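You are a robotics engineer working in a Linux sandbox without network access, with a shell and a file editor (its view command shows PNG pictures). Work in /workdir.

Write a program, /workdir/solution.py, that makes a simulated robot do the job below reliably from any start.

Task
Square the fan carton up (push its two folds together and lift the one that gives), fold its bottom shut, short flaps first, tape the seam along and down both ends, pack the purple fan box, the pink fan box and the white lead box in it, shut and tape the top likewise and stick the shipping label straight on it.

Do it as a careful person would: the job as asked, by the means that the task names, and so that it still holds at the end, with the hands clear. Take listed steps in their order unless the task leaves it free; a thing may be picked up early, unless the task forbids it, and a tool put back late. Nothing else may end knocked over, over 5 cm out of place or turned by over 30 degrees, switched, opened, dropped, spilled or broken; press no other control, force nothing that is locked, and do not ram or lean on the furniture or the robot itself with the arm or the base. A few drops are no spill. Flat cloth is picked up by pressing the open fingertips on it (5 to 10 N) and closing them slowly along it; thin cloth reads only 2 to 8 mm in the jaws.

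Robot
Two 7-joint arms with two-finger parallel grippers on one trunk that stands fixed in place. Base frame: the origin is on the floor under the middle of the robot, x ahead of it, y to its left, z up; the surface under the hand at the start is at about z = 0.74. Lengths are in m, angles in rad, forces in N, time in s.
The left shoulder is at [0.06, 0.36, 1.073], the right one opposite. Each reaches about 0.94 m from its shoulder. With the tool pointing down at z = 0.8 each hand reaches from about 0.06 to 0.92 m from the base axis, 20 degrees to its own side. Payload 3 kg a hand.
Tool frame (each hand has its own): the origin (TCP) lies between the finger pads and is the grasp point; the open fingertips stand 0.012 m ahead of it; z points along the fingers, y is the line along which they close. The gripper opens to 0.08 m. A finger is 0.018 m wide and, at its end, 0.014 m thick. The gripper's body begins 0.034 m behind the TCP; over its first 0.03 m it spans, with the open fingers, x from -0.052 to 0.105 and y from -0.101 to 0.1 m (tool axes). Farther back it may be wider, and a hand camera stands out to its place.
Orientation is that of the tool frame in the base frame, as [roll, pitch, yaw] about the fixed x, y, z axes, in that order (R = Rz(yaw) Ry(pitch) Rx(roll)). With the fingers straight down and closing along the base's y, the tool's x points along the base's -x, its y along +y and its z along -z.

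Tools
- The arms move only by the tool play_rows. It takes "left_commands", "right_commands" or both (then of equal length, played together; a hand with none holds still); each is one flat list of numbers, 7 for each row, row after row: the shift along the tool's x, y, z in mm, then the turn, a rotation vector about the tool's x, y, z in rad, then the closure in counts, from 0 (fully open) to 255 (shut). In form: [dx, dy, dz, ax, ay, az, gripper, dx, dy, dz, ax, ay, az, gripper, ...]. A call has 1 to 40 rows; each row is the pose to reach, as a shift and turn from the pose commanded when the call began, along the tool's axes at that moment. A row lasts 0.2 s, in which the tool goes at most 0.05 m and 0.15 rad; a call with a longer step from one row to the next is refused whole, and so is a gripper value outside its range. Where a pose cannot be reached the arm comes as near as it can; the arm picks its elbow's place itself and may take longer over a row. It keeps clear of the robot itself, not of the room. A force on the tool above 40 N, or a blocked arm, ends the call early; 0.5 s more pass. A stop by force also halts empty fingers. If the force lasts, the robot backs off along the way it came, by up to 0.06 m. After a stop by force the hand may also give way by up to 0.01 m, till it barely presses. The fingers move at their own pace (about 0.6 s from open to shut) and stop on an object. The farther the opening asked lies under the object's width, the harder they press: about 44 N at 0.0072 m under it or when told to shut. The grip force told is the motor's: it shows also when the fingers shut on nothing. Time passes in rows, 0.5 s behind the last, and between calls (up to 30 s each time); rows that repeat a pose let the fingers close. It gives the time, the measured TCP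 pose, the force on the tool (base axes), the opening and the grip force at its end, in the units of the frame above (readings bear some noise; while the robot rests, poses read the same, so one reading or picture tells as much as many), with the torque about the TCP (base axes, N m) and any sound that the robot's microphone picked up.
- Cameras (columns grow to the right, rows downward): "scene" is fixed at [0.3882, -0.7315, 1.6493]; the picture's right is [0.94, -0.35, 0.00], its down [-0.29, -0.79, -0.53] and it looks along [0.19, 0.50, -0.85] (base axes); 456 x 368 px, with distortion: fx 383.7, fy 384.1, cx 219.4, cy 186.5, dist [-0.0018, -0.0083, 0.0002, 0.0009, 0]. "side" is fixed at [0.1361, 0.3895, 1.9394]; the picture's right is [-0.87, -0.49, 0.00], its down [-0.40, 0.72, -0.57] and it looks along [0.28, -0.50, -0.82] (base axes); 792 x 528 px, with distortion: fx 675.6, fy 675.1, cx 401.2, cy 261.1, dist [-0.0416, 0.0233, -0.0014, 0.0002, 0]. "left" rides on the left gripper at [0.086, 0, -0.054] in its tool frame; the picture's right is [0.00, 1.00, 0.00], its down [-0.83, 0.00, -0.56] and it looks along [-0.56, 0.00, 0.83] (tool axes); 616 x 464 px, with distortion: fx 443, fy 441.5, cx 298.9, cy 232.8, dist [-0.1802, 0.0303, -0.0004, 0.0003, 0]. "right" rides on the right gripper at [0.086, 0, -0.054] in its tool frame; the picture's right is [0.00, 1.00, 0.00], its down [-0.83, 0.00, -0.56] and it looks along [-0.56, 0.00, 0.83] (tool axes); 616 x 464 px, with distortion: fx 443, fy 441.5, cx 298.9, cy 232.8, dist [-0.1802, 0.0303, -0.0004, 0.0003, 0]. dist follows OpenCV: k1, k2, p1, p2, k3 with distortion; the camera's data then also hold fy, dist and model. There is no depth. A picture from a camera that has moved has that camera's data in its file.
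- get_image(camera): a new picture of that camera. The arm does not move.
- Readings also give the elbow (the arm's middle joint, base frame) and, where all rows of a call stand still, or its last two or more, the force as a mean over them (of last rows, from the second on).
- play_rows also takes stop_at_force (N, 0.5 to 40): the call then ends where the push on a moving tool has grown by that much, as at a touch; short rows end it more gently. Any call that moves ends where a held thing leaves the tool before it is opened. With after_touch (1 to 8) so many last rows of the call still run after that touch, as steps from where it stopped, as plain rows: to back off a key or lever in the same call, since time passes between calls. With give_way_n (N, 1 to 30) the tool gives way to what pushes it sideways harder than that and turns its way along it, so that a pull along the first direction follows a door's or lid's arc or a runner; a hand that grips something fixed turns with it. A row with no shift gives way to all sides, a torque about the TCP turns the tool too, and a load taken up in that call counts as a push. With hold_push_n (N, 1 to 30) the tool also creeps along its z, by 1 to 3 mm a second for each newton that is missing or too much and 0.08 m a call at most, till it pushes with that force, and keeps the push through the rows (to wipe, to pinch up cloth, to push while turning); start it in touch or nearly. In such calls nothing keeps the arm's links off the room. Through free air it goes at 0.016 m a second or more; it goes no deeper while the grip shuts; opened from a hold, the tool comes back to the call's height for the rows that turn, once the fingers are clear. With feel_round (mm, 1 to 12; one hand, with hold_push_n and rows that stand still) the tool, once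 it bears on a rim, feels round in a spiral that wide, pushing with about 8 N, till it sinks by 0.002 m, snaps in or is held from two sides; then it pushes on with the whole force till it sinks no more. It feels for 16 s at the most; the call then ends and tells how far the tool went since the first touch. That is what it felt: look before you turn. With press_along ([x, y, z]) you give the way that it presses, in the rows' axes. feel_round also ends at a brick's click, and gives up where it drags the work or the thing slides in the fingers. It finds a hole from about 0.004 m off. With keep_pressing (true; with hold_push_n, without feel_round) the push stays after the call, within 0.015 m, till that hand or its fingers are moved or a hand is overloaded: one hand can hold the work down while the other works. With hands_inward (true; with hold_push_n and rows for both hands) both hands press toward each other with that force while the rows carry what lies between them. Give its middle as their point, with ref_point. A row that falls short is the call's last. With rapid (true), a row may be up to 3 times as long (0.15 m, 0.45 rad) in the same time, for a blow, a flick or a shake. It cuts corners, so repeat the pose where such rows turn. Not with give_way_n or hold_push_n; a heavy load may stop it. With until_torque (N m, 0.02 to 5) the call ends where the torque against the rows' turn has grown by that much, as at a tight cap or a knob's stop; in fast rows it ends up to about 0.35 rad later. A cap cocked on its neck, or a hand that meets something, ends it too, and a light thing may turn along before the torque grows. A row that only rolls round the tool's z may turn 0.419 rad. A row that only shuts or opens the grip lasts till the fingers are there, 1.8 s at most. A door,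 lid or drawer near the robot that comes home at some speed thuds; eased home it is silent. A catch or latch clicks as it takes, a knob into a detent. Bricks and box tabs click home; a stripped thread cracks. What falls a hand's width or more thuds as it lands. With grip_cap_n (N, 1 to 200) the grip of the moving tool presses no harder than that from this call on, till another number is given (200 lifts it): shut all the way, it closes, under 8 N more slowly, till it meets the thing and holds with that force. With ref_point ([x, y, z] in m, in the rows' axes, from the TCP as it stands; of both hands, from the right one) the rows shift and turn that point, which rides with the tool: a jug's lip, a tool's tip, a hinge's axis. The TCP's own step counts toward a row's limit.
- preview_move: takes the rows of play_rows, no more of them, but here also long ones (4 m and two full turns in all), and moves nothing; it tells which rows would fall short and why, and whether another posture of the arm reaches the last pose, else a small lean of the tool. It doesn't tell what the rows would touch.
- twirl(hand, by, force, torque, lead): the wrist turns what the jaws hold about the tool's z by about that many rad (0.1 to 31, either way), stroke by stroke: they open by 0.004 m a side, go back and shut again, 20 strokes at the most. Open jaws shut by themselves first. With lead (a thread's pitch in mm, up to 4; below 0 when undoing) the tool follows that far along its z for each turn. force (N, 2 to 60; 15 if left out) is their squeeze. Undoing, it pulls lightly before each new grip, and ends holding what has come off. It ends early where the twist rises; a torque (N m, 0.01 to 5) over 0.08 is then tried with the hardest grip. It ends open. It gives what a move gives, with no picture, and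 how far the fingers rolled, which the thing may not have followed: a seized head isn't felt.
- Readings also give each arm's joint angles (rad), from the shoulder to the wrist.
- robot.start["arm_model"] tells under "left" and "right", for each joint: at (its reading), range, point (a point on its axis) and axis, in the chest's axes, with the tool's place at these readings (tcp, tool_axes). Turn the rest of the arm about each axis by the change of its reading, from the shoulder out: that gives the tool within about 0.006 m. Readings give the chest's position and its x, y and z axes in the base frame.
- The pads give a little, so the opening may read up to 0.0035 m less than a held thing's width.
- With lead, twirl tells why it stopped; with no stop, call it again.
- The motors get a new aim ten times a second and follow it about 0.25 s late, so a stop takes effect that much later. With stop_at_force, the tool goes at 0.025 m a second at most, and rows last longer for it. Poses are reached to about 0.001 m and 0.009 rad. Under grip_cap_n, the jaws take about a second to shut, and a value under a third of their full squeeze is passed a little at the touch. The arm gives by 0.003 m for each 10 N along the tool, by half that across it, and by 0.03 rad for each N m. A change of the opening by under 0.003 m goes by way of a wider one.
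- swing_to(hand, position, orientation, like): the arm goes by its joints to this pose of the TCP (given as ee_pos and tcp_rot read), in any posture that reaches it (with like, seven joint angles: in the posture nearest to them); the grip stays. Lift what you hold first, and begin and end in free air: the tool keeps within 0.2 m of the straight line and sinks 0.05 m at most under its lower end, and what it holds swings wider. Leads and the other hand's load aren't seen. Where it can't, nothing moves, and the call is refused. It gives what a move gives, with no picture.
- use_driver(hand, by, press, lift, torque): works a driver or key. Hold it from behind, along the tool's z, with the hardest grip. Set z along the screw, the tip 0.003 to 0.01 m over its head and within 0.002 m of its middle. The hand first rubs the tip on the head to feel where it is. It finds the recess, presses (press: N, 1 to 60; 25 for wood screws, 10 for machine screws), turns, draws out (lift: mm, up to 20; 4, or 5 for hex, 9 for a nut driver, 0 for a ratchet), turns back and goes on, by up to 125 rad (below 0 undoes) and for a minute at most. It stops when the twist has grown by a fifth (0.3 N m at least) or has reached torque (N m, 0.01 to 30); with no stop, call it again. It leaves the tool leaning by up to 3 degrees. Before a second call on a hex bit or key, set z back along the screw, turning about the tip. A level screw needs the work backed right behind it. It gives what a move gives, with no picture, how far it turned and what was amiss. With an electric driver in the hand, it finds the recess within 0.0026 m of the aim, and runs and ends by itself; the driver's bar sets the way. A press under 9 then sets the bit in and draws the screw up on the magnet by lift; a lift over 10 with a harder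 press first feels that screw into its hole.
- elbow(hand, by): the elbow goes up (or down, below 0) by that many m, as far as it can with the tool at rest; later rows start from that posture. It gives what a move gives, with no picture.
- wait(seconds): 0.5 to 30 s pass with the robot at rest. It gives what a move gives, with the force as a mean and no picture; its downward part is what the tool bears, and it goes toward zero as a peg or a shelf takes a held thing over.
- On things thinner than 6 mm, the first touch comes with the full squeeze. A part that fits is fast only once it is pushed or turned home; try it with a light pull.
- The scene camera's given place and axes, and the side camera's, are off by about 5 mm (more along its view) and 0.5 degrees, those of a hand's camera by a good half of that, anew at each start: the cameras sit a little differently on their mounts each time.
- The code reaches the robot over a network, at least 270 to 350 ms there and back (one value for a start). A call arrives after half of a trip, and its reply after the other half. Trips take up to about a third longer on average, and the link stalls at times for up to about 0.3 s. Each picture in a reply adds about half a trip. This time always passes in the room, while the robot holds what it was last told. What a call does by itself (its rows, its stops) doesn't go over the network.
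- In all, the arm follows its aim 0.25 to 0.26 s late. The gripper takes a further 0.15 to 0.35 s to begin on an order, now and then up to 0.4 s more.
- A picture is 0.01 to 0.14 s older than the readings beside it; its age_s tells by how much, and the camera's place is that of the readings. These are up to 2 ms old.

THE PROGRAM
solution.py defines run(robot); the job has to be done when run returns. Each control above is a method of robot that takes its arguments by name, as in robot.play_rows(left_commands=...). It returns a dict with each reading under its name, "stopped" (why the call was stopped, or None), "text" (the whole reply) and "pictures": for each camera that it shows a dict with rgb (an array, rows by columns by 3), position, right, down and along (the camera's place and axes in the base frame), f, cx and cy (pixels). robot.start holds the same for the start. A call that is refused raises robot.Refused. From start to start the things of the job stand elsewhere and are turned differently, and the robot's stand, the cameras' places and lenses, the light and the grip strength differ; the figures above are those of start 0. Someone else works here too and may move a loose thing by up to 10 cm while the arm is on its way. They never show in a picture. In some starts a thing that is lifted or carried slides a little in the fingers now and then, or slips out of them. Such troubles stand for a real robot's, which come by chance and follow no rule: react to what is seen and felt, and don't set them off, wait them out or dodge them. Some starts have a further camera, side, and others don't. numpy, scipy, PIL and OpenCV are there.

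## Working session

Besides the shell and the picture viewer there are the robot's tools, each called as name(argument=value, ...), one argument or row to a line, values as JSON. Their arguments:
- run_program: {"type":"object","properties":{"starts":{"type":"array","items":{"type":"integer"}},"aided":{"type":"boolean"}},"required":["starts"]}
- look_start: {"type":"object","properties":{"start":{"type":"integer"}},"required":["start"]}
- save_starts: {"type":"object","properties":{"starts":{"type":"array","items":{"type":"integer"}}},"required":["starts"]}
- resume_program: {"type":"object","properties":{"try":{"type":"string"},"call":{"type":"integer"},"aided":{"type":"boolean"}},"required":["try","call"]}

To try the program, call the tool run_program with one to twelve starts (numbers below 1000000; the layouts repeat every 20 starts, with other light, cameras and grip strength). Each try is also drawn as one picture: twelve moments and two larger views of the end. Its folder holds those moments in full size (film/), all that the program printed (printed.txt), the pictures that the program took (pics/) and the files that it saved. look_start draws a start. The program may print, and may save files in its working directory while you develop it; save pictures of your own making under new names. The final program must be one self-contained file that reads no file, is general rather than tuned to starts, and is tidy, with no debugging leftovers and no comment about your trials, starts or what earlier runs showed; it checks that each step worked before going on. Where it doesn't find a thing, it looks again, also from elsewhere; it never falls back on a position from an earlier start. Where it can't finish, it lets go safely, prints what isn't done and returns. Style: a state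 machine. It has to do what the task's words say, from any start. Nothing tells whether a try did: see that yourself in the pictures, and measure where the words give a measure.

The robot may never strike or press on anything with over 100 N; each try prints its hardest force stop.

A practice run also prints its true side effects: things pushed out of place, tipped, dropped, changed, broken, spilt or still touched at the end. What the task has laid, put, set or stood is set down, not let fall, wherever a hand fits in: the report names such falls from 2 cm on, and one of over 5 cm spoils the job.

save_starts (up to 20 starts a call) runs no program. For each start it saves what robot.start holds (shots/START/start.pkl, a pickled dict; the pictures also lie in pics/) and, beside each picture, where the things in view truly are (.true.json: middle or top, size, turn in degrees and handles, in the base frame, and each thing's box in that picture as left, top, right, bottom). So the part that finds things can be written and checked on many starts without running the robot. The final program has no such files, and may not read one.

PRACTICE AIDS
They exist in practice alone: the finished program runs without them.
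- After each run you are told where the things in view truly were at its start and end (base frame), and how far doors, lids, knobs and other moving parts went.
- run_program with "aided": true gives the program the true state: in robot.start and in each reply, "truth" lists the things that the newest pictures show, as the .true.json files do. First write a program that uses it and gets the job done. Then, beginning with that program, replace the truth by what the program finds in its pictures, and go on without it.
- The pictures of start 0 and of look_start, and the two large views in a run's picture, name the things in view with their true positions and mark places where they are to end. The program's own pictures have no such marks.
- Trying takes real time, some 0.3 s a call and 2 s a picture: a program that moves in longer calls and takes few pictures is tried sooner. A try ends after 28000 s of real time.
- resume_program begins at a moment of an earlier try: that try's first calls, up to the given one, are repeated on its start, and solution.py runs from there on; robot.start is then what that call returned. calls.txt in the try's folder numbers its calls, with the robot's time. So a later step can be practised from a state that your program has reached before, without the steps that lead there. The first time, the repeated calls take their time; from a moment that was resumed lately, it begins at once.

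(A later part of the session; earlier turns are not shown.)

```bash
cd /workdir && sed -n 1,460p job.py
```

```text
# ---------------------------------------------------------------------------
# The job
# ---------------------------------------------------------------------------

TAPE_DOWN = 0.051               # how far the tape goes down each end
FIRST_LEAN = -7                 # the gun leans ahead: at first so little that its frame clears the carton's edge,
TOP_LEAN = -15                  # then by this much,
END_LEANS = (-66, -60, -54, -48)    # on the last wall as far as the arm allows, for the jaws bear little twist,
CUT_LEAN = -35                  # and at last so little that its blade meets that wall
LABEL_OFFSET = 0.049            # from the seam to the label's middle
BOX_END = {'purple': -1, 'pink': 1, 'white': 0}  # where each box goes: far end, near end, middle
ROOMY = 0.475                   # from the right shoulder to the carton's middle
ASKEW = 205                     # a seam's bearing beyond which the left arm is cramped at the carton's side
CLAMP_ROOM = [(-0.02, -0.1), (0.02, -0.1), (-0.02, -0.19), (0.02, -0.19)]   # what the left hand needs to set it down,
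ROLLER_ROOM = [(-0.12, 0), (-0.15, -0.03), (-0.15, 0.03)]       # what the gun needs beside the far wall,
POKING_ROOM = [(-0.12, -0.08), (-0.195, -0.075), (-0.205, -0.10), (-0.195, -0.12)]     # and the left hand if it pokes there
CLAMP_HEIGHT = 0.018            # from the clamping fingertips to the carton's open end
BOX_SQUEEZE = 20                # newtons; the boxes do not bear the full grip
SQUARING = 'square the carton up'
TRIES = 8                       # how often a state is entered for one step of the job
AFTER_FAILURE = {'make_room': 'survey', 'turn_over': 'check_turned', 'pack': 'check_box', 'recover_gun': 'check_tape',
                 **dict.fromkeys(('stand_up', 'square', 'fold_short', 'fold_long'), 'check_standing'),
                 **dict.fromkeys(('fetch_gun', 'start_tape', 'run_tape', 'end_tape', 'return_gun'), 'recover_gun'),
                 'face_feeder': 'check_label', 'label': 'press_label'}      # any other state is tried again


def chain(stages):
    return [p for stage in stages.values() for p in stage]


def together(*stages):
    """Paths for both hands, from lists of (left, right) poses."""
    return dict(zip(HANDS, map(list, zip(*[pair for stage in stages for pair in stage]))))


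def fingertip_on(point, normal, turn, half_span=FINGER_THICKNESS):
    """The pose in which the fingertips just touch a plane, right over a point of it."""
    standoff = FINGER_WIDTH / 2 * abs(normal @ turn[:, 0]) + half_span * abs(normal @ turn[:, 1])
    return pose(point + normal * standoff, turn, at=(0, 0, TIP))


def flap_face(hinge, inward, angle, radius):
    """A point on the outer face of a flap that is folded in by `angle`, and that face's normal."""
    normal = sin(angle) * Z - cos(angle) * inward
    return hinge + radius * (sin(angle) * inward + cos(angle) * Z) + normal * CARD / 2, normal


def raking(hinge, inward, angle, radius, turn):
    """An open, upright hand that straddles a flap, with the edge of its outer pad on it."""
    outer = -np.sign(turn[:, 1] @ inward) * WIDE_OPEN / 2
    return pose(flap_face(hinge, inward, angle, radius)[0], turn, at=(0, outer, TIP))


def clamping(middle, direction, roll, pitch, up, gap):
    """Open fingertips on both long walls, rolled about the line between them, the wrists raised by `pitch`."""
    across, poses = heading(direction + 90), []
    for sign in (-1, 1):
        flat = pose(middle + Z * up + sign * across * (OUTER_WIDTH + gap), rotation(across, roll) @ axes(-sign * across, -Z), (0, 0, TIP))
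        edge = flat[:3, 3] + flat[:3, 2] * TIP + Z * FINGER_WIDTH / 2
        poses.append(turned(flat, np.cross(sign * across, Z), pitch, edge))
    return poses


def require(condition, complaint):
    if not condition:
        raise Trouble(complaint)


class Job:
    """Each state is a method that does one step, checks it, and returns the next state."""

    def __init__(self, robot):
        self.hands = Hands(robot)
        self.eyes = Eyes(robot, self.hands)
        self.to_do = [SQUARING, 'shut and tape the bottom', *('pack the %s box' % name for name in BOXES),
                      'shut and tape the top', 'stick the label on']
        self.to_pack = list(BOXES)
        self.carton = self.gun_home = None
        self.gun_grip, self.handle_widths, self.end_lean, self.weight = GUN_GRIP, None, None, None
        self.holding_down = False   # whether the left hand keeps the flaps shut
        self.put_down = None        # how to be rid of what the hands carry

    # ----- finding things and room -----

    def survey(self):
        self.eyes.survey()
        if self.gun_home is None:
            self.gun_home = self.eyes.places['gun']
        return self.make_room

    def find_carton(self, guess, flaps=OPEN):
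        found, _ = self.eyes.carton(guess, flaps)
        require(found, 'the carton is not standing as it should')
        self.carton = found

    def footprints(self, *names):
        """Points round these things, or else round all that stands on the table beside the carton."""
        return np.vstack([rim_points(BULK[name], self.eyes.places[name]) for name in names or ('gun', 'label', *self.to_pack)])

    def places_along(self, rim, direction, corner, nearest, wished, farthest, leftmost=-0.12):
        """Places for the carton in a row from the middle to the right, at an x that suits the table."""
        x = np.clip(wished, self.eyes.edge + nearest, self.eyes.edge + farthest)
        return [Carton(x, y, direction(x, y), corner, rim) for y in np.arange(leftmost, -0.42, -0.005)]

    def station(self, rim):
        """A free place where both arms can fold and tape. The seam points at the right shoulder, or past it."""
        others, shoulder = self.footprints(), self.hands.arms['right'].shoulder

        def direction(x, y):
            way = shoulder[:2] - (x, y)
            return bearing(way) % 360 + np.interp(norm(way), [ROOMY - 1e-6, ROOMY, 0.51, 0.62], [16, 7, 0, -13])

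        def merit(carton):
            x, y, _ = carton.middle
            distance = min(norm(shoulder[:2] - (x, max(y, shoulder[1]))), ROOMY)
            areas = [None] if rim > RIM_UPRIGHT else [None, ROLLER_ROOM, POKING_ROOM][:2 + (distance < ROOMY)]
            room = min(carton.room(others, spots) for spots in areas)
            return min(room, 0.02), distance, x, -abs(y - np.interp(x, [0.42, 0.52], [-0.04, -0.14]))

        reaches = np.arange(0.228 if self.to_pack else 0.178, 0.13, -0.014)
        carton = max((option for reach in reaches for option in self.places_along(rim, direction, 90, 0.135, 0.54, reach, -0.04)), key=merit)
        self.hands.home['right'] = (0.48, min(-0.46, carton.middle[1] - 0.30), 1.38)
        return carton

    def packers(self, carton, name):
        """The hands that can pick this box up beside the carton and reach into it."""
        place = self.eyes.places[name]
        if carton.room(rim_points([block(0.08, 0.204, 0), block(0.26, 0.03, 0)], place)) < 0.015:
            return []
        return [hand for hand in HANDS if all(norm(p[:2] - self.hands.arms[hand].shoulder[:2]) < 0.77 for p in (place, carton.middle))]

    def packing_place(self):
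        """A free place in line with the table, from which as many of the next boxes as can be are packed."""
        c, tall = self.carton, self.footprints('label', *(name for name in self.to_pack if BOX_END[name]))
        others = self.footprints() if self.to_pack else np.vstack([self.footprints(), self.label_way()])

        def merit(goal):
            if c.rim == goal.rim:
                room = min(c.towards(goal, share).room(tall) for share in (0.3, 0.5, 0.7))
            else:
                room = goal.room(tall, CLAMP_ROOM)
            return min(goal.room(others), room + 0.018, 0.03), *[bool(self.packers(goal, name)) for name in self.to_pack]

        return max(self.places_along(RIM_UPRIGHT, lambda x, y: 180, 90, 0.13, 0.46, 0.21), key=merit)

    def close_in(self, name, paths_of, clear_of=()):
        """Bring hands to a thing, looking on the way whether it is still there.

        `paths_of(place)` gives each hand's path: where it looks from, where it waits close by, and what follows.
        """
        hands, eyes = self.hands, self.eyes
        doubted, confirmed = np.full(3, np.inf), False
        for _ in range(6):
            last = eyes.places[name]
            paths = paths_of(last)
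            hands.prepare(clear_of, **paths)
            if not eyes.spot(name, eyes.shoot(*paths), last, 0.13, 40, 0.8) and not confirmed:
                eyes.search(list(paths)[-1], last, name)
                confirmed = alike(eyes.places[name], last, 0.008, 3)
            elif alike(eyes.places[name], last, 0.025, 8):
                paths = paths_of(eyes.places[name])
                hands.move(**{hand: path[1] for hand, path in paths.items()}, speed=0.15)
                if eyes.unmoved(name, eyes.shoot(*paths)) or alike(eyes.places[name], doubted, 0.004, 2):
                    return paths
                doubted, confirmed = eyes.places[name], False
                hands.move(**{hand: path[0] for hand, path in paths.items()})
        raise Trouble('cannot get to: %s' % name)

    def make_room(self):
        """Shift the gun, if it leaves the hand no room beside the flat carton's right fold."""
        places = self.eyes.places
        out, along = (self.footprints('gun') - places['flat'][:2]).dot(lying(places['flat'])[:2, :2]).T
        shift = (np.interp(abs(along), [0.11, 0.12, 0.16, 0.17], [0.031, 0.012, 0.012, -1]) + FLAT_HALF - out).max()
        if shift > 0.003:
            self.take_gun()
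            self.put_gun(places['gun'] + heading(places['flat'][2]) * (shift + 0.006))
        return self.stand_up

    # ----- squaring up -----

    def standing_up(self, place, push=0.0115, hold=0.003):
        """Both hands' poses in each stage of opening the flat carton and standing it on its top flaps.

        The left hand comes down over the carton and steps off it, which shoves aside a box that is in its way.
        Each hand aims past its fold: by `push` to make the carton give, and by `hold` to carry it.
        """
        right = heading(place[2])
        foot = lying(place)[:3, 3] + right * (LENGTH - FLAT_HALF)

        def folds(corner, squeeze):
            """Where the folds are, and how the hands lean, when the carton is opened by `corner` on its lowest edge."""
            front = np.degrees(np.arctan2(WIDTH * sin(corner), LENGTH + WIDTH * cos(corner)))
            front *= np.interp(corner, [12, 45], [0, 1])
            end = corner - front
            margin = 0.002 * sin(corner / 2) - squeeze
            left_fold = foot - right * (LENGTH * cos(front) + margin + np.interp(corner, [24, 50], [0.0015, 0]))
            right_fold = foot + right * (WIDTH * cos(end) + margin)
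            return (left_fold + Z * (LENGTH * sin(front) + 0.003), np.interp(corner, [12, 36, 81, 135], [-16, 5, 5, 50]),
                    right_fold + Z * (WIDTH * sin(end) + np.interp(corner, [24, 90], [-0.002, 0.002])), front - 12)

        def grips(left_fold, left_lean, right_fold, right_lean):
            edge = (-FINGER_WIDTH / 2, 0, TIP)
            return (pose(left_fold, leaning(-right, left_lean, -right), edge),
                    pose(right_fold, leaning(right, right_lean, right), edge))

        def opened(*stages):
            return [grips(*folds(*stage)) for stage in stages]

        beside = opened((2, -0.008))
        left_fold, left_lean, right_fold, right_lean = folds(135, hold)
        levelled = [grips(left_fold + Z * 0.07 * s, left_lean + (90 - left_lean) * s,
                          right_fold + Z * 0.07 * s, right_lean + (90 - right_lean) * s) for s in (0.25, 0.5, 0.75, 1)]
        axle = (left_fold + right_fold) / 2 + Z * 0.07
        carry = (self.carton.middle - axle) * [1, 1, 0]
        swivel = wrap(self.carton.direction + 47 - place[2])
        rolled = [[shifted(turned(turned(p, right, -90 * s, axle), Z, swivel * s, axle), carry * s) for p in levelled[-1]]
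                  for s in np.linspace(0, 1, 7)[1:]]
        return dict(above=[[shifted(p, Z * height) for p in beside[0]] for height in (0.26, 0.10)],
                    beside=[(shifted(beside[0][0], Z * 0.018 + right * inside), shifted(beside[0][1], Z * 0.018))
                            for inside in (0.022, -0.002)] + beside,
                    pushed=opened((2, push)),
                    started=opened((4, push), (7, push), (12, push - 0.001), (17, push - 0.0025), (24, push - 0.005), (30, 0.004)),
                    raised=opened((36, 0.002), *[(corner, 0) for corner in np.linspace(42, 132, 16)], (135, hold)),
                    levelled=levelled,
                    rolled=rolled,
                    lowered=[[shifted(p, Z * (TABLE + 0.16 - axle[2])) for p in rolled[-1]]])

    def stand_up(self):
        hands = self.hands
        across = heading(-92)
        others = np.vstack([self.footprints(), self.footprints('label', 'purple', 'pink') + across[:2] * 0.12])
        options = self.places_along(RIM_UPSIDE_DOWN, lambda x, y: 221, 115, 0.13, 0.52, 0.18)
        self.carton = max(options, key=lambda option: min(option.room(others), 0.035))
        hands.opening.update(left=0.04, right=0.04)
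        self.close_in('flat', lambda place: together(*self.standing_up(place).values()))
        place, push, hold = self.eyes.places['flat'], 0.0115, 0.003
        inward = dict(left=heading(place[2]), right=-heading(place[2]))

        def play(stage, **options):
            hands.move(**together(self.standing_up(place, push, hold)[stage]), **options)

        play('beside', speed=0.06)
        play('pushed', speed=0.02, dwell=3)
        push += hands.bear(32, 0.008, **inward)
        play('started', speed=0.025)
        play('raised', speed=0.06, dwell=3)
        hold += hands.bear(7, 0.006, **inward)
        self.put_down = self.lower_carton
        play('levelled', speed=0.06, spin=0.4)
        play('rolled', speed=0.08, spin=0.4)
        play('lowered', speed=0.06)
        hands.touch(2, left=-Z * 0.016, right=-Z * 0.016)
        self.put_down = None
        hands.shift(left=-across * 0.035 + Z * 0.01, right=across * 0.035 + Z * 0.01, speed=0.025)
        hands.shift(left=-across * 0.04 + Z * 0.03, right=across * 0.04 + Z * 0.03, speed=0.04)
        hands.shift(left=-across * 0.03 + Z * 0.1, right=across * 0.03 + Z * 0.1)
        return self.check_standing

    def check_standing(self):
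        eyes = self.eyes
        found, flaps = eyes.carton(self.carton, OPEN, *SPRUNG)
        if self.to_do[0] == SQUARING and (not found or eyes.spot('flat', eyes.latest, eyes.places['flat'], 0.15, 40, 0.8)):
            return self.survey
        require(found, 'the carton is not standing as it should')
        self.carton = found
        if flaps is OPEN or self.to_do[0] == SQUARING:
            return self.square
        self.hands.go_home('right')
        return self.fold_long

    def lower_carton(self):
        """Lower both hands till the carton stands, going on whenever an arm falls short."""
        for _ in range(20):
            drop = min(self.hands.aim[hand][2, 3] for hand in HANDS) - TABLE - 0.03
            with suppress(Trouble):
                self.hands.touch(3, **{hand: -Z * max(drop, 0.001) for hand in HANDS})
                return

    def carry_carton(self, goal):
        """Pinch both long flaps of the open carton, and set it down square at another place."""
        hands, start = self.hands, self.carton
        nearer = np.interp(goal.middle[0], [0.5, 0.64], [0, 0.02])

        def pinches(share, lift):
            c = start.towards(goal, share)
            return [pose(c.point(along, across, LONG_HINGE + FLAP - 0.025 + lift), axes(-Z, c.end), (0, 0, TIP))
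                    for along, across in ((nearer - 0.088, -HALF_WIDTH), (nearer + 0.088, HALF_WIDTH))]

        way = [pinches(share, 0.01) for share in np.linspace(0, 1, 7)]
        hands.opening.update(left=0.05, right=0.05)
        hands.prepare(**together([pinches(0, 0.05), pinches(0, 0)], way, [pinches(1, 0)]))
        hands.move(*pinches(0, 0), speed=0.1)
        hands.grip(left=0, right=0)
        require(all(hands.holds(hand, CARD) for hand in HANDS), 'the flaps were missed')
        self.put_down = self.lower_carton
        hands.move(**together(way), speed=0.08, spin=0.35, dwell=3)
        hands.move(*pinches(1, 0), speed=0.04)
        self.put_down, self.carton = None, goal
        hands.grip(left=0.04, right=0.04)
        hands.shift(left=Z * 0.04, right=Z * 0.04)
        self.find_carton(goal)

    def square(self):
        goal = self.station(self.carton.rim)
        for _ in range(3):
            self.carry_carton(goal)
            if abs(self.carton.corner - 90) < 3:
                break
        require(abs(self.carton.corner - 90) < 6, 'the carton is not square')
        self.to_do = [step for step in self.to_do if step != SQUARING]
        return self.fold_short

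    # ----- folding -----

    def fold_short(self):
        """The left hand pokes one short flap in; the right one rakes the other in, and ends holding both down."""
        hands, c = self.hands, self.carton
        end = -c.end if wrap(c.direction - bearing(hands.arms['right'].shoulder - c.middle)) > 11.5 else c.end

        def poking(angle, away=0):
            """The hand lies over the carton's corner, its narrow side up."""
            radius, aslant = (np.interp(angle, [0, 90], ends) for ends in ((0.045, 0.027), (45, 37)))
            point, normal = flap_face(c.point(0, -0.03, 0) + end * HALF_LENGTH, -end, angle, radius)
            turn = leaning(end * cos(aslant) - c.side * sin(aslant), 64, -end * sin(aslant) - c.side * cos(aslant))
            return fingertip_on(point + normal * away, normal, turn)

        hinge = c.point(0, 0.021, 0) - end * HALF_LENGTH
        anchor = turned(pose(hinge + Z * 0.076, axes(-Z, -c.side), (0, 0, TIP)), np.cross(Z, end), 14, hinge)
        poke = [poking(0, 0.02), *map(poking, (0, 15, 30, 45, 60, 75, 85, 92))]
        rake = [raking(hinge, end, angle, 0.074, leaning(end, np.interp(angle, [0, 60], [14, 0]), -c.side))
                for angle in (0, 15, 30, 45, 60, 75, 88, 98)]
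        leant = turned(rake[-1], c.end, -32, c.point(0, 0.021 + FINGER_WIDTH / 2, 0))
        drawn_back = shifted(poke[-1], Z * 0.02 + end * 0.04)
        drawn_back = [drawn_back, shifted(drawn_back, Z * 0.12 - c.side * 0.05)]

        hands.opening.update(left=0, right=WIDE_OPEN)
        hands.prepare(left=[shifted(poke[0], Z * 0.08 - c.side * 0.06), *poke, *poke[-1:] * len(rake), *drawn_back],
                      right=[anchor @ pose(-Z * 0.05), *[anchor] * len(poke), *rake, leant])
        hands.move(right=anchor, speed=0.1)
        hands.grip(right=0)
        require(hands.holds('right', CARD), 'a short flap was missed')
        hands.move(left=poke[0])
        hands.move(left=poke, speed=0.05)
        hands.grip(right=WIDE_OPEN)
        hands.move(right=rake, speed=0.07)
        hands.move(left=drawn_back, right=leant, speed=0.1)
        return self.fold_long

    def fold_long(self):
        """Fold the long flaps over the short ones; the left hand ends holding them all down."""
        hands, c = self.hands, self.carton

        def poking(angle, away=0):
            point, normal = flap_face(c.point(0.088, -HALF_WIDTH, LONG_HINGE), c.side, angle, 0.068)
            return fingertip_on(point + normal * away, normal, leaning(-c.side, 38, -c.side))

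        poke = [shifted(poking(0, 0.02), Z * 0.09), poking(0, 0.02), *map(poking, range(0, 91, 15))]
        lean = np.interp(norm((c.middle - hands.arms['right'].shoulder)[:2]), [0.52, 0.64], [24, 0])
        hinge = c.point(-0.094, HALF_WIDTH, LONG_HINGE + FINGER_WIDTH / 2 * sin(lean))
        rake = [raking(hinge, -c.side, angle, np.interp(angle, [0, 45, 90], [0.075, 0.07, HALF_WIDTH - 0.04]), leaning(-c.end, lean, c.end))
                for angle in (0, 15, 30, 45, 60, 75, 85, 90)]
        rake[:0] = [shifted(rake[0], c.side * 0.052 + Z * up) for up in (0.05, 0)]
        beside, straddle, aside = self.holds()
        lifted = [shifted(poke[-1], Z * 0.03), shifted(straddle, Z * 0.03)]

        hands.opening.update(left=0, right=WIDE_OPEN)
        hands.prepare(left=poke, later=[*lifted, straddle, aside, beside], clear_of=rake[-1:] + self.tape_path(END_LEANS[-1])[1:-1])
        hands.move(left=poke[1], speed=0.12)
        hands.move(left=poke[1:], speed=0.06)
        if hands.aim['right'][2, 3] < c.point(0, 0, FLAP)[2]:
            drawn_out = shifted(hands.aim['right'], Z * 0.022 + c.side * 0.018)
            hands.move(right=[drawn_out, shifted(drawn_out, Z * 0.113 + c.side * 0.012)], speed=0.1)
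        hands.prepare(right=rake, clear_of=[*lifted, straddle])
        hands.move(right=rake[1], speed=0.15)
        hands.move(right=rake[1:], speed=0.07)
        hands.shift(right=-Z * 0.002, speed=0.02)
        hands.move(left=lifted)
        hands.grip(left=WIDE_OPEN)
        hands.move(left=shifted(straddle, -Z * 0.002), speed=0.04, dwell=2)
        hands.shift(right=Z * 0.05 + c.side * 0.01, dwell=2)
        hands.bear(13, 0.012, left=-Z)
        hands.shift(right=Z * 0.05 + c.side * 0.12)
        self.carton = self.eyes.seam(c)
        self.holding_down = True
        return self.fetch_gun

    def holds(self):
        """The left hand beside the carton; its open fingertips on both long flaps; on the left one, off the tape's way."""
        c = self.carton
        straddle, aside = (fingertip_on(c.point(along, across, LID), Z, leaning(side, lean, side), 0.054) for along, across, side, lean
                           in ((0.06, 0.007, heading(c.direction - 60), 30), (0.03, -0.07, -c.side, 22)))
        return shifted(aside, Z * 0.08 - c.side * 0.06), straddle, aside

    # ----- taping -----

    @staticmethod
    def gun_path(place):
        grip = lying(place) @ pose(ROLLER_FROM_ROLL) @ GUN_GRIP
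        return {'right': [grip @ pose((0.03, 0, -0.26)), shifted(grip, Z * 0.07), grip]}

    def take_gun(self):
        hands = self.hands
        hands.opening['right'] = 0.056
        grip = self.close_in('gun', self.gun_path)['right'][-1]
        hands.move(right=grip, speed=0.06)
        hands.grip(right=0)
        require(hands.holds('right', HANDLE_WIDTH), 'the tape gun was missed')
        self.put_down, self.handle_widths = self.withdraw_gun, self.eyes.handle_widths()
        hands.shift(right=Z * 0.08, speed=0.06)
        hands.arms['right'].overhang = HANDLE_END

    def put_gun(self, place):
        hands = self.hands
        _, above, grip = self.gun_path(place)['right']
        if norm(step_between(hands.aim['right'], above)[0]) > 0.1:
            hands.move(right=self.gun_aloft(), speed=0.15, spin=0.5)
            hands.prepare(right=[above, grip])
        hands.move(right=[above, shifted(grip, Z * 0.02)], speed=0.1)
        hands.touch(5, right=-Z * 0.03)
        hands.grip(right=0.052)
        self.put_down, self.eyes.places['gun'] = None, place
        hands.arms['right'].overhang = CAMERA
        hands.shift(right=Z * 0.08)

    def withdraw_gun(self):
        """Take the gun off whatever it touches and put it back, if it is still in the hand."""
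        hands = self.hands
        if hands.gap('right') > HANDLE_WIDTH / 2:
            hands.shift(right=np.clip(hands.force('right') * 0.003, -0.012, 0.012) * [1, 1, 0] + Z * 0.005, speed=0.04)
            hands.shift(right=Z * 0.1, speed=0.08)
            self.put_gun(self.gun_home)

    def fetch_gun(self):
        self.take_gun()
        return self.start_tape

    def gun_pose(self, along, up, lean):
        """The tool, when the roller is at this place on the seam and the handle leans back by `lean`."""
        c = self.carton
        return pose(c.point(along, 0, LID + up), rotation(c.side, -lean) @ axes(c.side, -Z)) @ self.gun_grip

    def gun_aloft(self):
        """The tool at home, with the gun hanging down from it and the handle's end clear of the forearm."""
        side = heading(min(self.carton.direction, 195) + 90)
        return pose(self.hands.home['right'], rotation(side, -TOP_LEAN) @ axes(side, -Z) @ GUN_GRIP[:3, :3], WRIST)

    def tape_path(self, end_lean):
        out = OUTER_LENGTH + ROLLER
        stages = ((-out - 0.010, 0.04, TOP_LEAN), (-out - 0.010, -TAPE_DOWN, FIRST_LEAN), (-out, 0, TOP_LEAN),
                  (-0.03, ROLLER, TOP_LEAN), (OUTER_LENGTH, ROLLER, -30), (out, -0.012, end_lean), (out, -TAPE_DOWN, end_lean),
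                  (out + 0.02, -0.045, CUT_LEAN), (out + 0.025, -0.02, -30), (out + 0.03, 0.06, -10))
        return [self.gun_aloft(), *(self.gun_pose(*stage) for stage in stages), self.gun_aloft()]

    def feel_wall(self, along, up, lean):
        """Bring the roller from this place against an end wall. Tells where along the seam it then is."""
        hands = self.hands
        inward = -np.sign(along) * self.carton.end
        hands.move(right=self.gun_pose(along, up, lean), speed=0.06, spin=0.3, dwell=3)
```

```bash
cd /workdir && sed -n 461,886p job.py
```

```text
        lever = np.cross(self.carton.point(along, 0, LID + up) - hands.aim['right'][:3, 3], -inward)
        idle, stiffness = hands.torque('right'), GRIP_STIFFNESS / (lever @ lever)

        def push():
            """The torque tells a small push best; but there is none if the roller sticks."""
            return max((hands.torque('right') - idle) @ lever / (lever @ lever), -hands.force('right') @ inward - 2)

        gone = hands.bear(2, 0.028, push, stiffness, right=inward)
        return along - np.sign(along) * (gone - 2 / stiffness)

    def roll_on_wall(self, along, *stages):
        """Roll through these heights and leans, with the wrist twisted as if the wall were so much farther inward.

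        The jaws give beyond some torque, which keeps the push even.
        """
        for up, lean, beyond in stages:
            tool = self.gun_pose(along - np.sign(along) * 0.002, up, lean)
            lever = np.cross(self.carton.point(along, 0, LID + up) - tool[:3, 3], -np.sign(along) * self.carton.end)
            self.hands.move(right=turned(tool, lever, np.degrees(beyond / norm(lever)), tool[:3, 3]), speed=0.025, spin=0.2, dwell=2)

    def rips(self):
        """How often the tape has been heard coming off the roll, once in every 3 cm, since it last snapped."""
        return ' '.join(self.hands.heard).split('snap')[-1].count('rip')

    def start_tape(self):
        """Stick the tape's end on the far wall and roll it up to the edge."""
        hands = self.hands
        self.gun_grip = GUN_GRIP
        self.end_lean = min(END_LEANS, key=lambda lean: hands.plan(right=self.tape_path(lean))['right'][2] + lean / 12)
        path = self.tape_path(self.end_lean)
        hands.go_home('right')
        hands.move(right=path[0], speed=0.1, spin=0.4)
        hands.prepare(right=path)
        hands.move(right=path[1], dwell=2)
        pivot = handle_pivot(self.handle_widths, self.eyes.handle_widths())
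        require(-4 < pivot < 8, 'the tape gun has slid in the fingers')
        self.gun_grip = GUN_GRIP @ pose(turn=rotation(Y, -pivot * (pivot > 1.1)))
        if self.holding_down:
            hands.bear(13, 0.012, left=-Z)
        hands.move(right=self.tape_path(self.end_lean)[1:3], speed=0.08, dwell=3)
        self.weight = hands.force('right')[2]
        for firmness in (1, 1.4, 1.8):
            hands.heard.clear()
            wall = self.feel_wall(-OUTER_LENGTH - ROLLER - 0.008, -TAPE_DOWN, FIRST_LEAN)
            self.roll_on_wall(wall, (-TAPE_DOWN, FIRST_LEAN, 0.007 * firmness), (-0.034, -10, 0.009 * firmness),
                              (-0.012, TOP_LEAN, 0.011 * firmness))
            if self.rips() > 1:
                break
            hands.move(right=self.gun_pose(wall - 0.012, -0.012, TOP_LEAN), speed=0.04)
        require(self.rips(), 'the tape did not take')
        c = self.carton
        self.carton = Carton(*c.point(wall + OUTER_LENGTH + ROLLER, 0, 0)[:2], c.direction, c.corner, c.rim)
        return self.run_tape

    def run_tape(self):
        """Roll the tape along the seam; half way, the left hand steps aside."""
        hands = self.hands

        def roll(depth, *stages):
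            for along, lean in stages:
                hands.move(right=self.gun_pose(along, ROLLER - depth, lean), speed=0.04, spin=0.3, dwell=2)
                depth += hands.bear(8, 0.025, lambda: hands.force('right')[2] - self.weight, right=-Z)
            return depth

        hands.move(right=[self.gun_pose(-OUTER_LENGTH - ROLLER + 0.007, 0, TOP_LEAN),
                          self.gun_pose(-OUTER_LENGTH - ROLLER + 0.010, 0.012, TOP_LEAN)], speed=0.03)
        sunk = roll(0, (-OUTER_LENGTH + 0.008, TOP_LEAN), (-0.07, TOP_LEAN), (-0.03, TOP_LEAN))
        require(self.rips() > 3, 'the tape did not follow the seam')
        if self.holding_down:
            aside = self.holds()[-1]
            hands.move(left=[shifted(hands.aim['left'], Z * 0.03), shifted(aside, Z * 0.03), shifted(aside, Z * 0.005)], dwell=2)
            hands.bear(14, 0.017, left=-Z)
        roll(sunk, (0.05, -18), (OUTER_LENGTH - 0.008, -28))
        return self.end_tape

    def end_tape(self):
        """Roll the tape down the near wall and cut it."""
        hands, lean = self.hands, self.end_lean
        off_wall = OUTER_LENGTH + ROLLER + 0.007
        hands.move(right=[self.gun_pose(OUTER_LENGTH + 0.014, 0.011, -38), self.gun_pose(off_wall, -0.003, lean)], speed=0.03, spin=0.3)
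        hands.heard.clear()
        for firmness in (1, 1.4, 1.8):
            wall = self.feel_wall(off_wall, -0.012, lean)
            self.roll_on_wall(wall, (-0.012, lean, 0.006 * firmness), (-0.032, lean, 0.008 * firmness), (-TAPE_DOWN, lean, 0.01 * firmness))
            if self.rips() > 1:
                break
            hands.move(right=self.gun_pose(off_wall, -TAPE_DOWN, lean), speed=0.04)
        self.roll_on_wall(wall, (-TAPE_DOWN, CUT_LEAN, 0.004))
        hands.move(right=self.tape_path(lean)[-4:-1], speed=0.06, spin=0.4)
        require('snap' in hands.heard, 'the tape was not cut')
        if self.holding_down:
            hands.move(left=[shifted(hands.aim['left'], Z * 0.04), self.holds()[0]])
            self.holding_down = False
        hands.park('left')
        return self.return_gun

    def return_gun(self):
        self.put_gun(self.gun_home)
        return self.check_tape

    def recover_gun(self):
        """Find the gun wherever it has got to, and lay it in its place again."""
        attitude = self.eyes.gun_attitude()
        if attitude != 'upright':
            {'on edge': self.topple_gun, 'overturned': self.flip_gun}[attitude]()
            return self.recover_gun
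        if not self.holding_down and not alike(self.eyes.places['gun'], self.gun_home, 0.03, 15):
            self.take_gun()
            self.put_gun(self.gun_home)
        return self.check_tape

    def topple_gun(self):
        """Tip the gun off its edge, by the top of its roll."""
        place = self.eyes.places['handle']
        turn = axes(-Z, heading(place[2] + 90))
        stroke = [pose(placed((HANDLE_TO_ROLL, aside, up), lying(place)), turn, (0, 0, TIP))
                  for aside, up in ((-0.09, 0.16), (-0.09, 0.092), (0.025, 0.1), (0.025, 0.18))]
        self.hands.opening['right'] = 0
        self.hands.prepare(right=stroke)
        require(not self.hands.move(right=stroke[1], speed=0.025, stop_at_force=6), 'no room beside the tape gun')
        self.hands.move(right=stroke[2:], speed=0.06)

    def flip_gun(self):
        """Raise the gun by the end of its handle till it hangs in the fingers, turn it round, and lay it down again."""
        hands, back = self.hands, heading(225)
        end = np.array([self.eyes.edge + 0.07, self.gun_home[1] - 0.10, TABLE + 0.045])

        def lifting(place):
            behind = -heading(place[2])
            nose, tail = placed([(GUN_NOSE, 0, 0), (GUN_TAIL + 0.017, 0, 0.02)] + X * HANDLE_TO_ROLL, lying(place))
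            pinch, slanted = (pose(nose + rotation(np.cross(behind, Z), angle) @ (tail - nose), leaning(behind, lean, behind))
                              for angle, lean in ((0, -15), (45, 0)))
            return {'right': [shifted(pinch, Z * 0.27), shifted(pinch, Z * 0.1), pinch, slanted, shifted(slanted, Z * 0.11)]}

        def laying(top):
            """Down an arc that is wider than the gun is long, so that its nose trails on the table and cannot jam."""
            return [pose(end - back * 0.33 * (1 - cos(angle)) + Z * (top - end[2]) * sin(angle), leaning(back, min(25, angle / 2), -back))
                    for angle in range(90, -1, -10)]

        hands.opening['right'] = 0.056
        pinch, *lift = self.close_in('handle', lifting)['right'][2:]
        hands.move(right=pinch, speed=0.06)
        hands.grip(right=0, squeeze=14)
        require(hands.holds('right', HANDLE_WIDTH), 'the tape gun was missed')
        self.eyes.places['gun'] = self.gun_home
        hands.move(right=lift, speed=0.08)
        hands.prepare(right=laying(TABLE + 0.335))
        hands.touch(3, right=back * 0.02 - Z * 0.06)
        hands.move(right=laying(hands.aim['right'][2, 3])[1:], speed=0.06)
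        hands.touch(4, right=-Z * 0.025)
        hands.grip(right=0.052)
        hands.shift(right=Z * 0.1)

    def check_tape(self):
        if self.holding_down:
            return self.fetch_gun
        self.find_carton(self.carton, SHUT)
        if not self.eyes.taped(self.carton):
            return self.fetch_gun
        self.to_do.pop(0)
        return self.turn_over if self.to_pack else self.face_feeder

    # ----- turning over -----

    def carry_clamped(self, goal, holds):
        """Clamp the shut carton, take it through these holds (middle, direction, roll, pitch) and set it down at the goal."""
        hands = self.hands
        approach = [clamping(*holds[0], up, 0.015) for up in (0.13, 0)]
        carried = [clamping(*hold, 0, -0.004) for hold in holds[:-1]] + [clamping(*holds[-1], 0.008, -0.004)]
        released = [clamping(*holds[-1], up, gap) for up, gap in ((0, 0.012), (0.03, 0.03), (0.16, 0.05))]

        hands.opening.update(left=WIDE_OPEN, right=WIDE_OPEN)
        hands.prepare(**together(approach, carried, released))
        hands.move(**together(approach), speed=0.12)
        hands.move(*carried[0], speed=0.025, dwell=2)
        across = heading(holds[0][1] + 90)
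        require((hands.force('right') - hands.force('left')) @ across > 6, 'the carton is not clamped')
        self.put_down = self.lower_carton
        hands.move(**together(carried), speed=0.07, spin=0.45)
        hands.touch(3, left=-Z * 0.016, right=-Z * 0.016)
        self.put_down, self.carton = None, goal
        hands.move(**together(released), speed=0.08)

    def line_up(self):
        """Take the shut carton, as it stands, to a free place in line with the table; over the boxes, if it is empty."""
        c, lift = self.carton, 0.09 if self.to_pack else 0
        goal = Carton(*self.packing_place().place, c.rim)
        way = [(c, 0), *((c.towards(goal, share), lift) for share in np.linspace(0, 1, 7)), (goal, 0)]
        self.carry_clamped(goal, [(on.point(0, 0, up - CLAMP_HEIGHT), on.direction, 0, 80) for on, up in way])
        self.find_carton(goal, SHUT)

    def turn_over(self):
        if self.carton.direction > ASKEW:
            self.line_up()
        c, goal = self.carton, self.packing_place()
        start, end = c.point(0, 0, CLAMP_HEIGHT - WALL), goal.point(0, 0, -CLAMP_HEIGHT)
        aloft = np.array([*end[:2], TABLE + 0.225])
        lifted = [(start + (aloft - start) * [s, s, 1], c.direction + (goal.direction - c.direction) * s, 0, 45 * (1 - s * s))
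                  for s in np.linspace(0, 1, 11)]
        rolled = [(aloft, goal.direction, roll, 0) for roll in np.linspace(0, -180, 13)[1:]]
        lowered = [(aloft + (end - aloft) * s, goal.direction, -180, 31 * min(1, 2 * s)) for s in np.linspace(0, 1, 7)[1:]]
        self.carry_clamped(goal, [(start, c.direction, 0, 45), *lifted, *rolled, *lowered])
        return self.check_turned

    def check_turned(self):
        upright = self.carton.rim == RIM_UPRIGHT
        self.find_carton(self.carton, OPEN if upright else SHUT)
        return self.pack if upright else self.turn_over

    # ----- packing -----

    def packing(self, name, place, flip, camera):
        """The stages of putting a box in the carton, across it, with the camera to the left (-1) or right (1).

        The hand only fits in the middle. From there a fan box is shoved towards its end: by rolling the open hand,
        then with shut fingers behind it, and at last by opening them.
        """
        c, towards = self.carton, BOX_END[name]
        length, width, height = BOXES[name]
        grip = height - (0.022 if towards else 0.011)
        hold = (min(0.02, length / 5), 0, TIP)
        floor, tallest = CARD / 2 - WALL, BOXES['pink'][2]
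        pick = pose(lying(place)[:3, 3] + Z * grip, axes(-Z, heading(place[2] + flip)), hold)

        def carried(along, up):
            return pose(c.point(along * towards, 0, up), axes(-Z, camera * c.side), hold)

        def inside(along, up, roll, pad=0):
            """The fingertips, or the pad this far behind their middle, over the boxes' tops; the wrist rolled back."""
            turn = rotation(np.cross(c.end, Z), towards * roll) @ leaning(-camera * c.side, 10, camera * c.side)
            behind = -towards * np.sign(turn[:, 1] @ c.end) * pad
            return pose(c.point(along * towards, 0, floor + tallest + up), turn, (0, behind, TIP))

        over, rest = carried(0, FLAP + 0.025 + grip), floor + max(grip, tallest - 0.043)
        stages = dict(reach=[pick @ pose((0.07, 0, -0.25)), shifted(pick, Z * 0.055)],
                      pick=[pick],
                      carry=[shifted(pick, Z * (over[2, 3] - pick[2, 3])), over],
                      lower=[carried(0, rest + 0.02)])
        if towards:
            pad = width / 2 + 0.005
            stages.update(shove=[inside(-pad, -0.016, 0, pad), inside(0.011, -0.013, 19, pad), inside(0.007, 0.012, 17, pad),
                                 inside(0, 0.014, 0)],
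                          behind=[inside(-0.019, 0.008, -10)],
                          push=[inside(-0.019, -0.016, -10), inside(0.011, -0.016, 0)],
                          leave=[inside(0, -0.010, 0), carried(0, floor + tallest + 0.03), over])
        else:
            stages.update(leave=[over])
        return stages

    def pack(self):
        hands, name = self.hands, self.to_pack[0]
        width = BOXES[name][1]

        def put_back():
            if hands.gap(hand) > width / 2:
                high, above = stages['carry'][hand][0], stages['reach'][hand][-1]
                hands.move(**{hand: [shifted(hands.aim[hand], Z * (high - hands.aim[hand])[2, 3]), high, above]}, speed=0.1)
                hands.touch(3, **{hand: -Z * 0.06})

        def path_of(place, flip, camera):
            require(self.packers(self.carton, name) or not packers, 'the %s box is no longer within easy reach' % name)
            return chain(self.packing(name, place, flip, camera))

        if not self.packers(self.carton, name):
            self.carry_carton(self.packing_place())
        packers = self.packers(self.carton, name)
        ways = product(packers or HANDS, (0, 180), (-1, 1))
        hand, flip, camera = min(ways, key=lambda way: hands.strain(way[0], path_of(self.eyes.places[name], *way[1:])))
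        hands.park(other(hand))
        hands.opening[hand] = width + 0.02
        self.close_in(name, lambda place: {hand: path_of(place, flip, camera)})
        stages = {key: {hand: stage} for key, stage in self.packing(name, self.eyes.places[name], flip, camera).items()}
        hands.move(**stages['pick'], speed=0.025, stop_at_force=8)
        hands.grip(**{hand: 0}, squeeze=BOX_SQUEEZE)
        require(hands.holds(hand, width), 'the %s box was missed' % name)
        self.put_down = put_back
        hands.move(**stages['carry'], speed=0.15)
        require(not hands.move(**stages['lower'], speed=0.025, stop_at_force=8), 'the %s box does not go in' % name)
        hands.touch(3, **{hand: -Z * (0.028 if BOX_END[name] else 0.022)})
        self.put_down = None
        hands.grip(**{hand: width + 0.01})
        if BOX_END[name]:
            hands.move(**stages['shove'], speed=0.03, spin=0.3)
            hands.grip(**{hand: 0})
            hands.move(**stages['behind'], speed=0.04, dwell=2)
            require(not hands.touch(4, **{hand: -Z * 0.024}), 'the %s box was not shoved aside' % name)
            hands.move(**stages['push'], speed=0.03, spin=0.3)
            hands.grip(**{hand: 0.04})
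            hands.grip(**{hand: 0.072})
            hands.grip(**{hand: 0.03})
        hands.move(**stages['leave'], speed=0.1)
        return self.check_box

    def check_box(self):
        name = self.to_pack[0]
        self.find_carton(self.carton)
        if self.eyes.inside(self.carton, name, BOX_END[name]):
            self.to_pack.pop(0)
            self.to_do.pop(0)
        return self.pack if self.to_pack else self.square

    # ----- labelling -----

    def face_feeder(self):
        """Move the carton where it is out of the way to the label, and where both hands have room at its near end."""
        if self.carton.direction > ASKEW or self.carton.room(self.label_way()) < 0.02:
            self.line_up()
        return self.label

    def label_way(self):
        return rim_points([LABEL_WAY], self.eyes.places['label'])

    def labelling(self, place, skew):
        """The stages in which the left hand peels the label off by its free end and lays it on a long flap, far end first."""
        c, free_end = self.carton, heading(place[2])

        def pinching(point, behind, pitch):
            """The fingertips on this point of a label that slopes down ahead, at an angle of `skew` to its length."""
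            in_line = axes(-behind * cos(pitch) - Z * sin(pitch), np.cross(behind, Z))
            return pose(point, in_line @ rotation(Y, skew), (0, 0, TIP))

        def laying(angle, pitch, up=0):
            return pinching(c.point(-0.049 + 0.096 * cos(angle), -LABEL_OFFSET, LID + 0.096 * sin(angle) + up), c.end, pitch)

        pinch = pinching(lying(place)[:3, 3] + free_end * (LABEL_LENGTH / 2 - 0.015) + Z * (FEEDER_HEIGHT + 0.003), free_end, 36)
        laid = laying(19, 46)
        return dict(reach=[shifted(pinch @ pose(-Z * 0.10), Z * 0.13), shifted(pinch, free_end * 0.04 + Z * 0.05)],
                    pinch=[shifted(pinch, free_end * 0.035), pinch],
                    peel=[shifted(pinch, Z * 0.105 - free_end * 0.037), shifted(pinch, Z * 0.17 - free_end * 0.02)],
                    carry=[laying(49, 36, 0.07), laying(49, 36, 0.01)],
                    lay=[laying(49, 36, 0.002), laying(40, 38), laying(30, 42), laid],
                    leave=[shifted(laid, c.end * 0.045), shifted(laid, c.end * 0.045 + Z * 0.04 - c.side * 0.04),
                           shifted(laid, Z * 0.08 - c.side * 0.15)])

    def dabs(self):
        """The right hand on its way to the label, and then over each spot at which it presses that down."""
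        c = self.carton
        away = unit(c.side * 1.4 - c.end)
        spots = [fingertip_on(c.point(along, -LABEL_OFFSET, LID + 0.008), Z, leaning(away, 26, away))
                 for along in np.linspace(-0.044, 0.046, 6)]
        return [shifted(spots[0], c.side * 0.12 + Z * 0.06), *spots]

    def dab(self, above):
        self.hands.move(right=above, speed=0.08)
        require(self.hands.touch(6, right=-Z * 0.018), 'the lid was not felt')
        self.hands.bear(12, 0.008, right=-Z)

    def label(self):
        """Lay the label on the carton; the right hand pins its far end while the left one comes off the glue."""
        hands, eyes, dabs = self.hands, self.eyes, self.dabs()
        hands.opening.update(left=0.032, right=0)
        skew = min((0, 15, 30), key=lambda skew: hands.strain('left', chain(self.labelling(eyes.places['label'], skew))) + skew / 100)
        hands.park('right')
        self.close_in('label', lambda place: {'left': chain(self.labelling(place, skew))}, clear_of=dabs[1:])
        stages = self.labelling(eyes.places['label'], skew)
        hands.move(left=stages['pinch'], speed=0.05)
        hands.grip(left=0.010)
        hands.shift(left=Z * 0.010, speed=0.04)
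        hands.grip(left=0)
        hands.move(left=stages['peel'], speed=0.04)
        hands.go_home('right')
        hands.move(left=stages['carry'], speed=0.12)
        hands.move(left=stages['lay'], speed=0.03)
        hands.prepare(right=dabs)
        self.dab(dabs[1])
        hands.grip(left=0.024)
        hands.move(left=stages['leave'], speed=0.04)
        hands.go_home('left')
        hands.move(right=[dabs[1], dabs[0]], speed=0.08)
        return self.press_label

    def press_label(self):
        hands, dabs = self.hands, self.dabs()
        hands.opening['right'] = 0
        hands.prepare(right=dabs)
        for above in dabs[1:]:
            self.dab(above)
            hands.move(right=above, speed=0.04)
        hands.shift(right=Z * 0.08)
        return self.check_label

    def check_label(self):
        self.find_carton(self.carton, SHUT)
        askew = self.eyes.label_on(self.carton, -LABEL_OFFSET)
        if askew is None:
            return self.face_feeder
        self.to_do = ['straighten the label'] if abs(askew) > 8 else []
        return None

    # ----- after a failure -----

    def let_go(self):
        """Set down what is carried, and take the hands up and away; but not one that keeps the flaps shut."""
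        hands = self.hands
        free = ['right'] if self.holding_down else HANDS
        hands.settle(*free)
        if self.put_down:
            self.put_down()
        self.put_down, hands.arms['right'].overhang = None, CAMERA
        hands.grip(**{hand: min(hands.gap(hand) + 0.016, WIDE_OPEN) for hand in free})
        hands.retreat(*free)


def attempt(action):
    """What the action returns, and whether it ran to its end."""
    try:
        return action(), True
    except Exception as trouble:
        print('  %s failed: %s' % (action.__name__, trouble))
        return None, False


def run(robot):
    job = Job(robot)
    state, entered = job.survey, Counter()
    while state and entered[state, job.to_do[0]] < TRIES:
        print(state.__name__)
        entered[state, job.to_do[0]] += 1
        following, worked = attempt(state)
        if not worked and any(attempt(job.let_go)[1] for _ in range(TRIES)):
            following = getattr(job, AFTER_FAILURE.get(state.__name__, state.__name__))
        state = following
    if job.to_do:
        job.holding_down = False
        attempt(job.let_go)
    print('Not done: %s.' % '; '.join(job.to_do) if job.to_do else 'All done.')
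```

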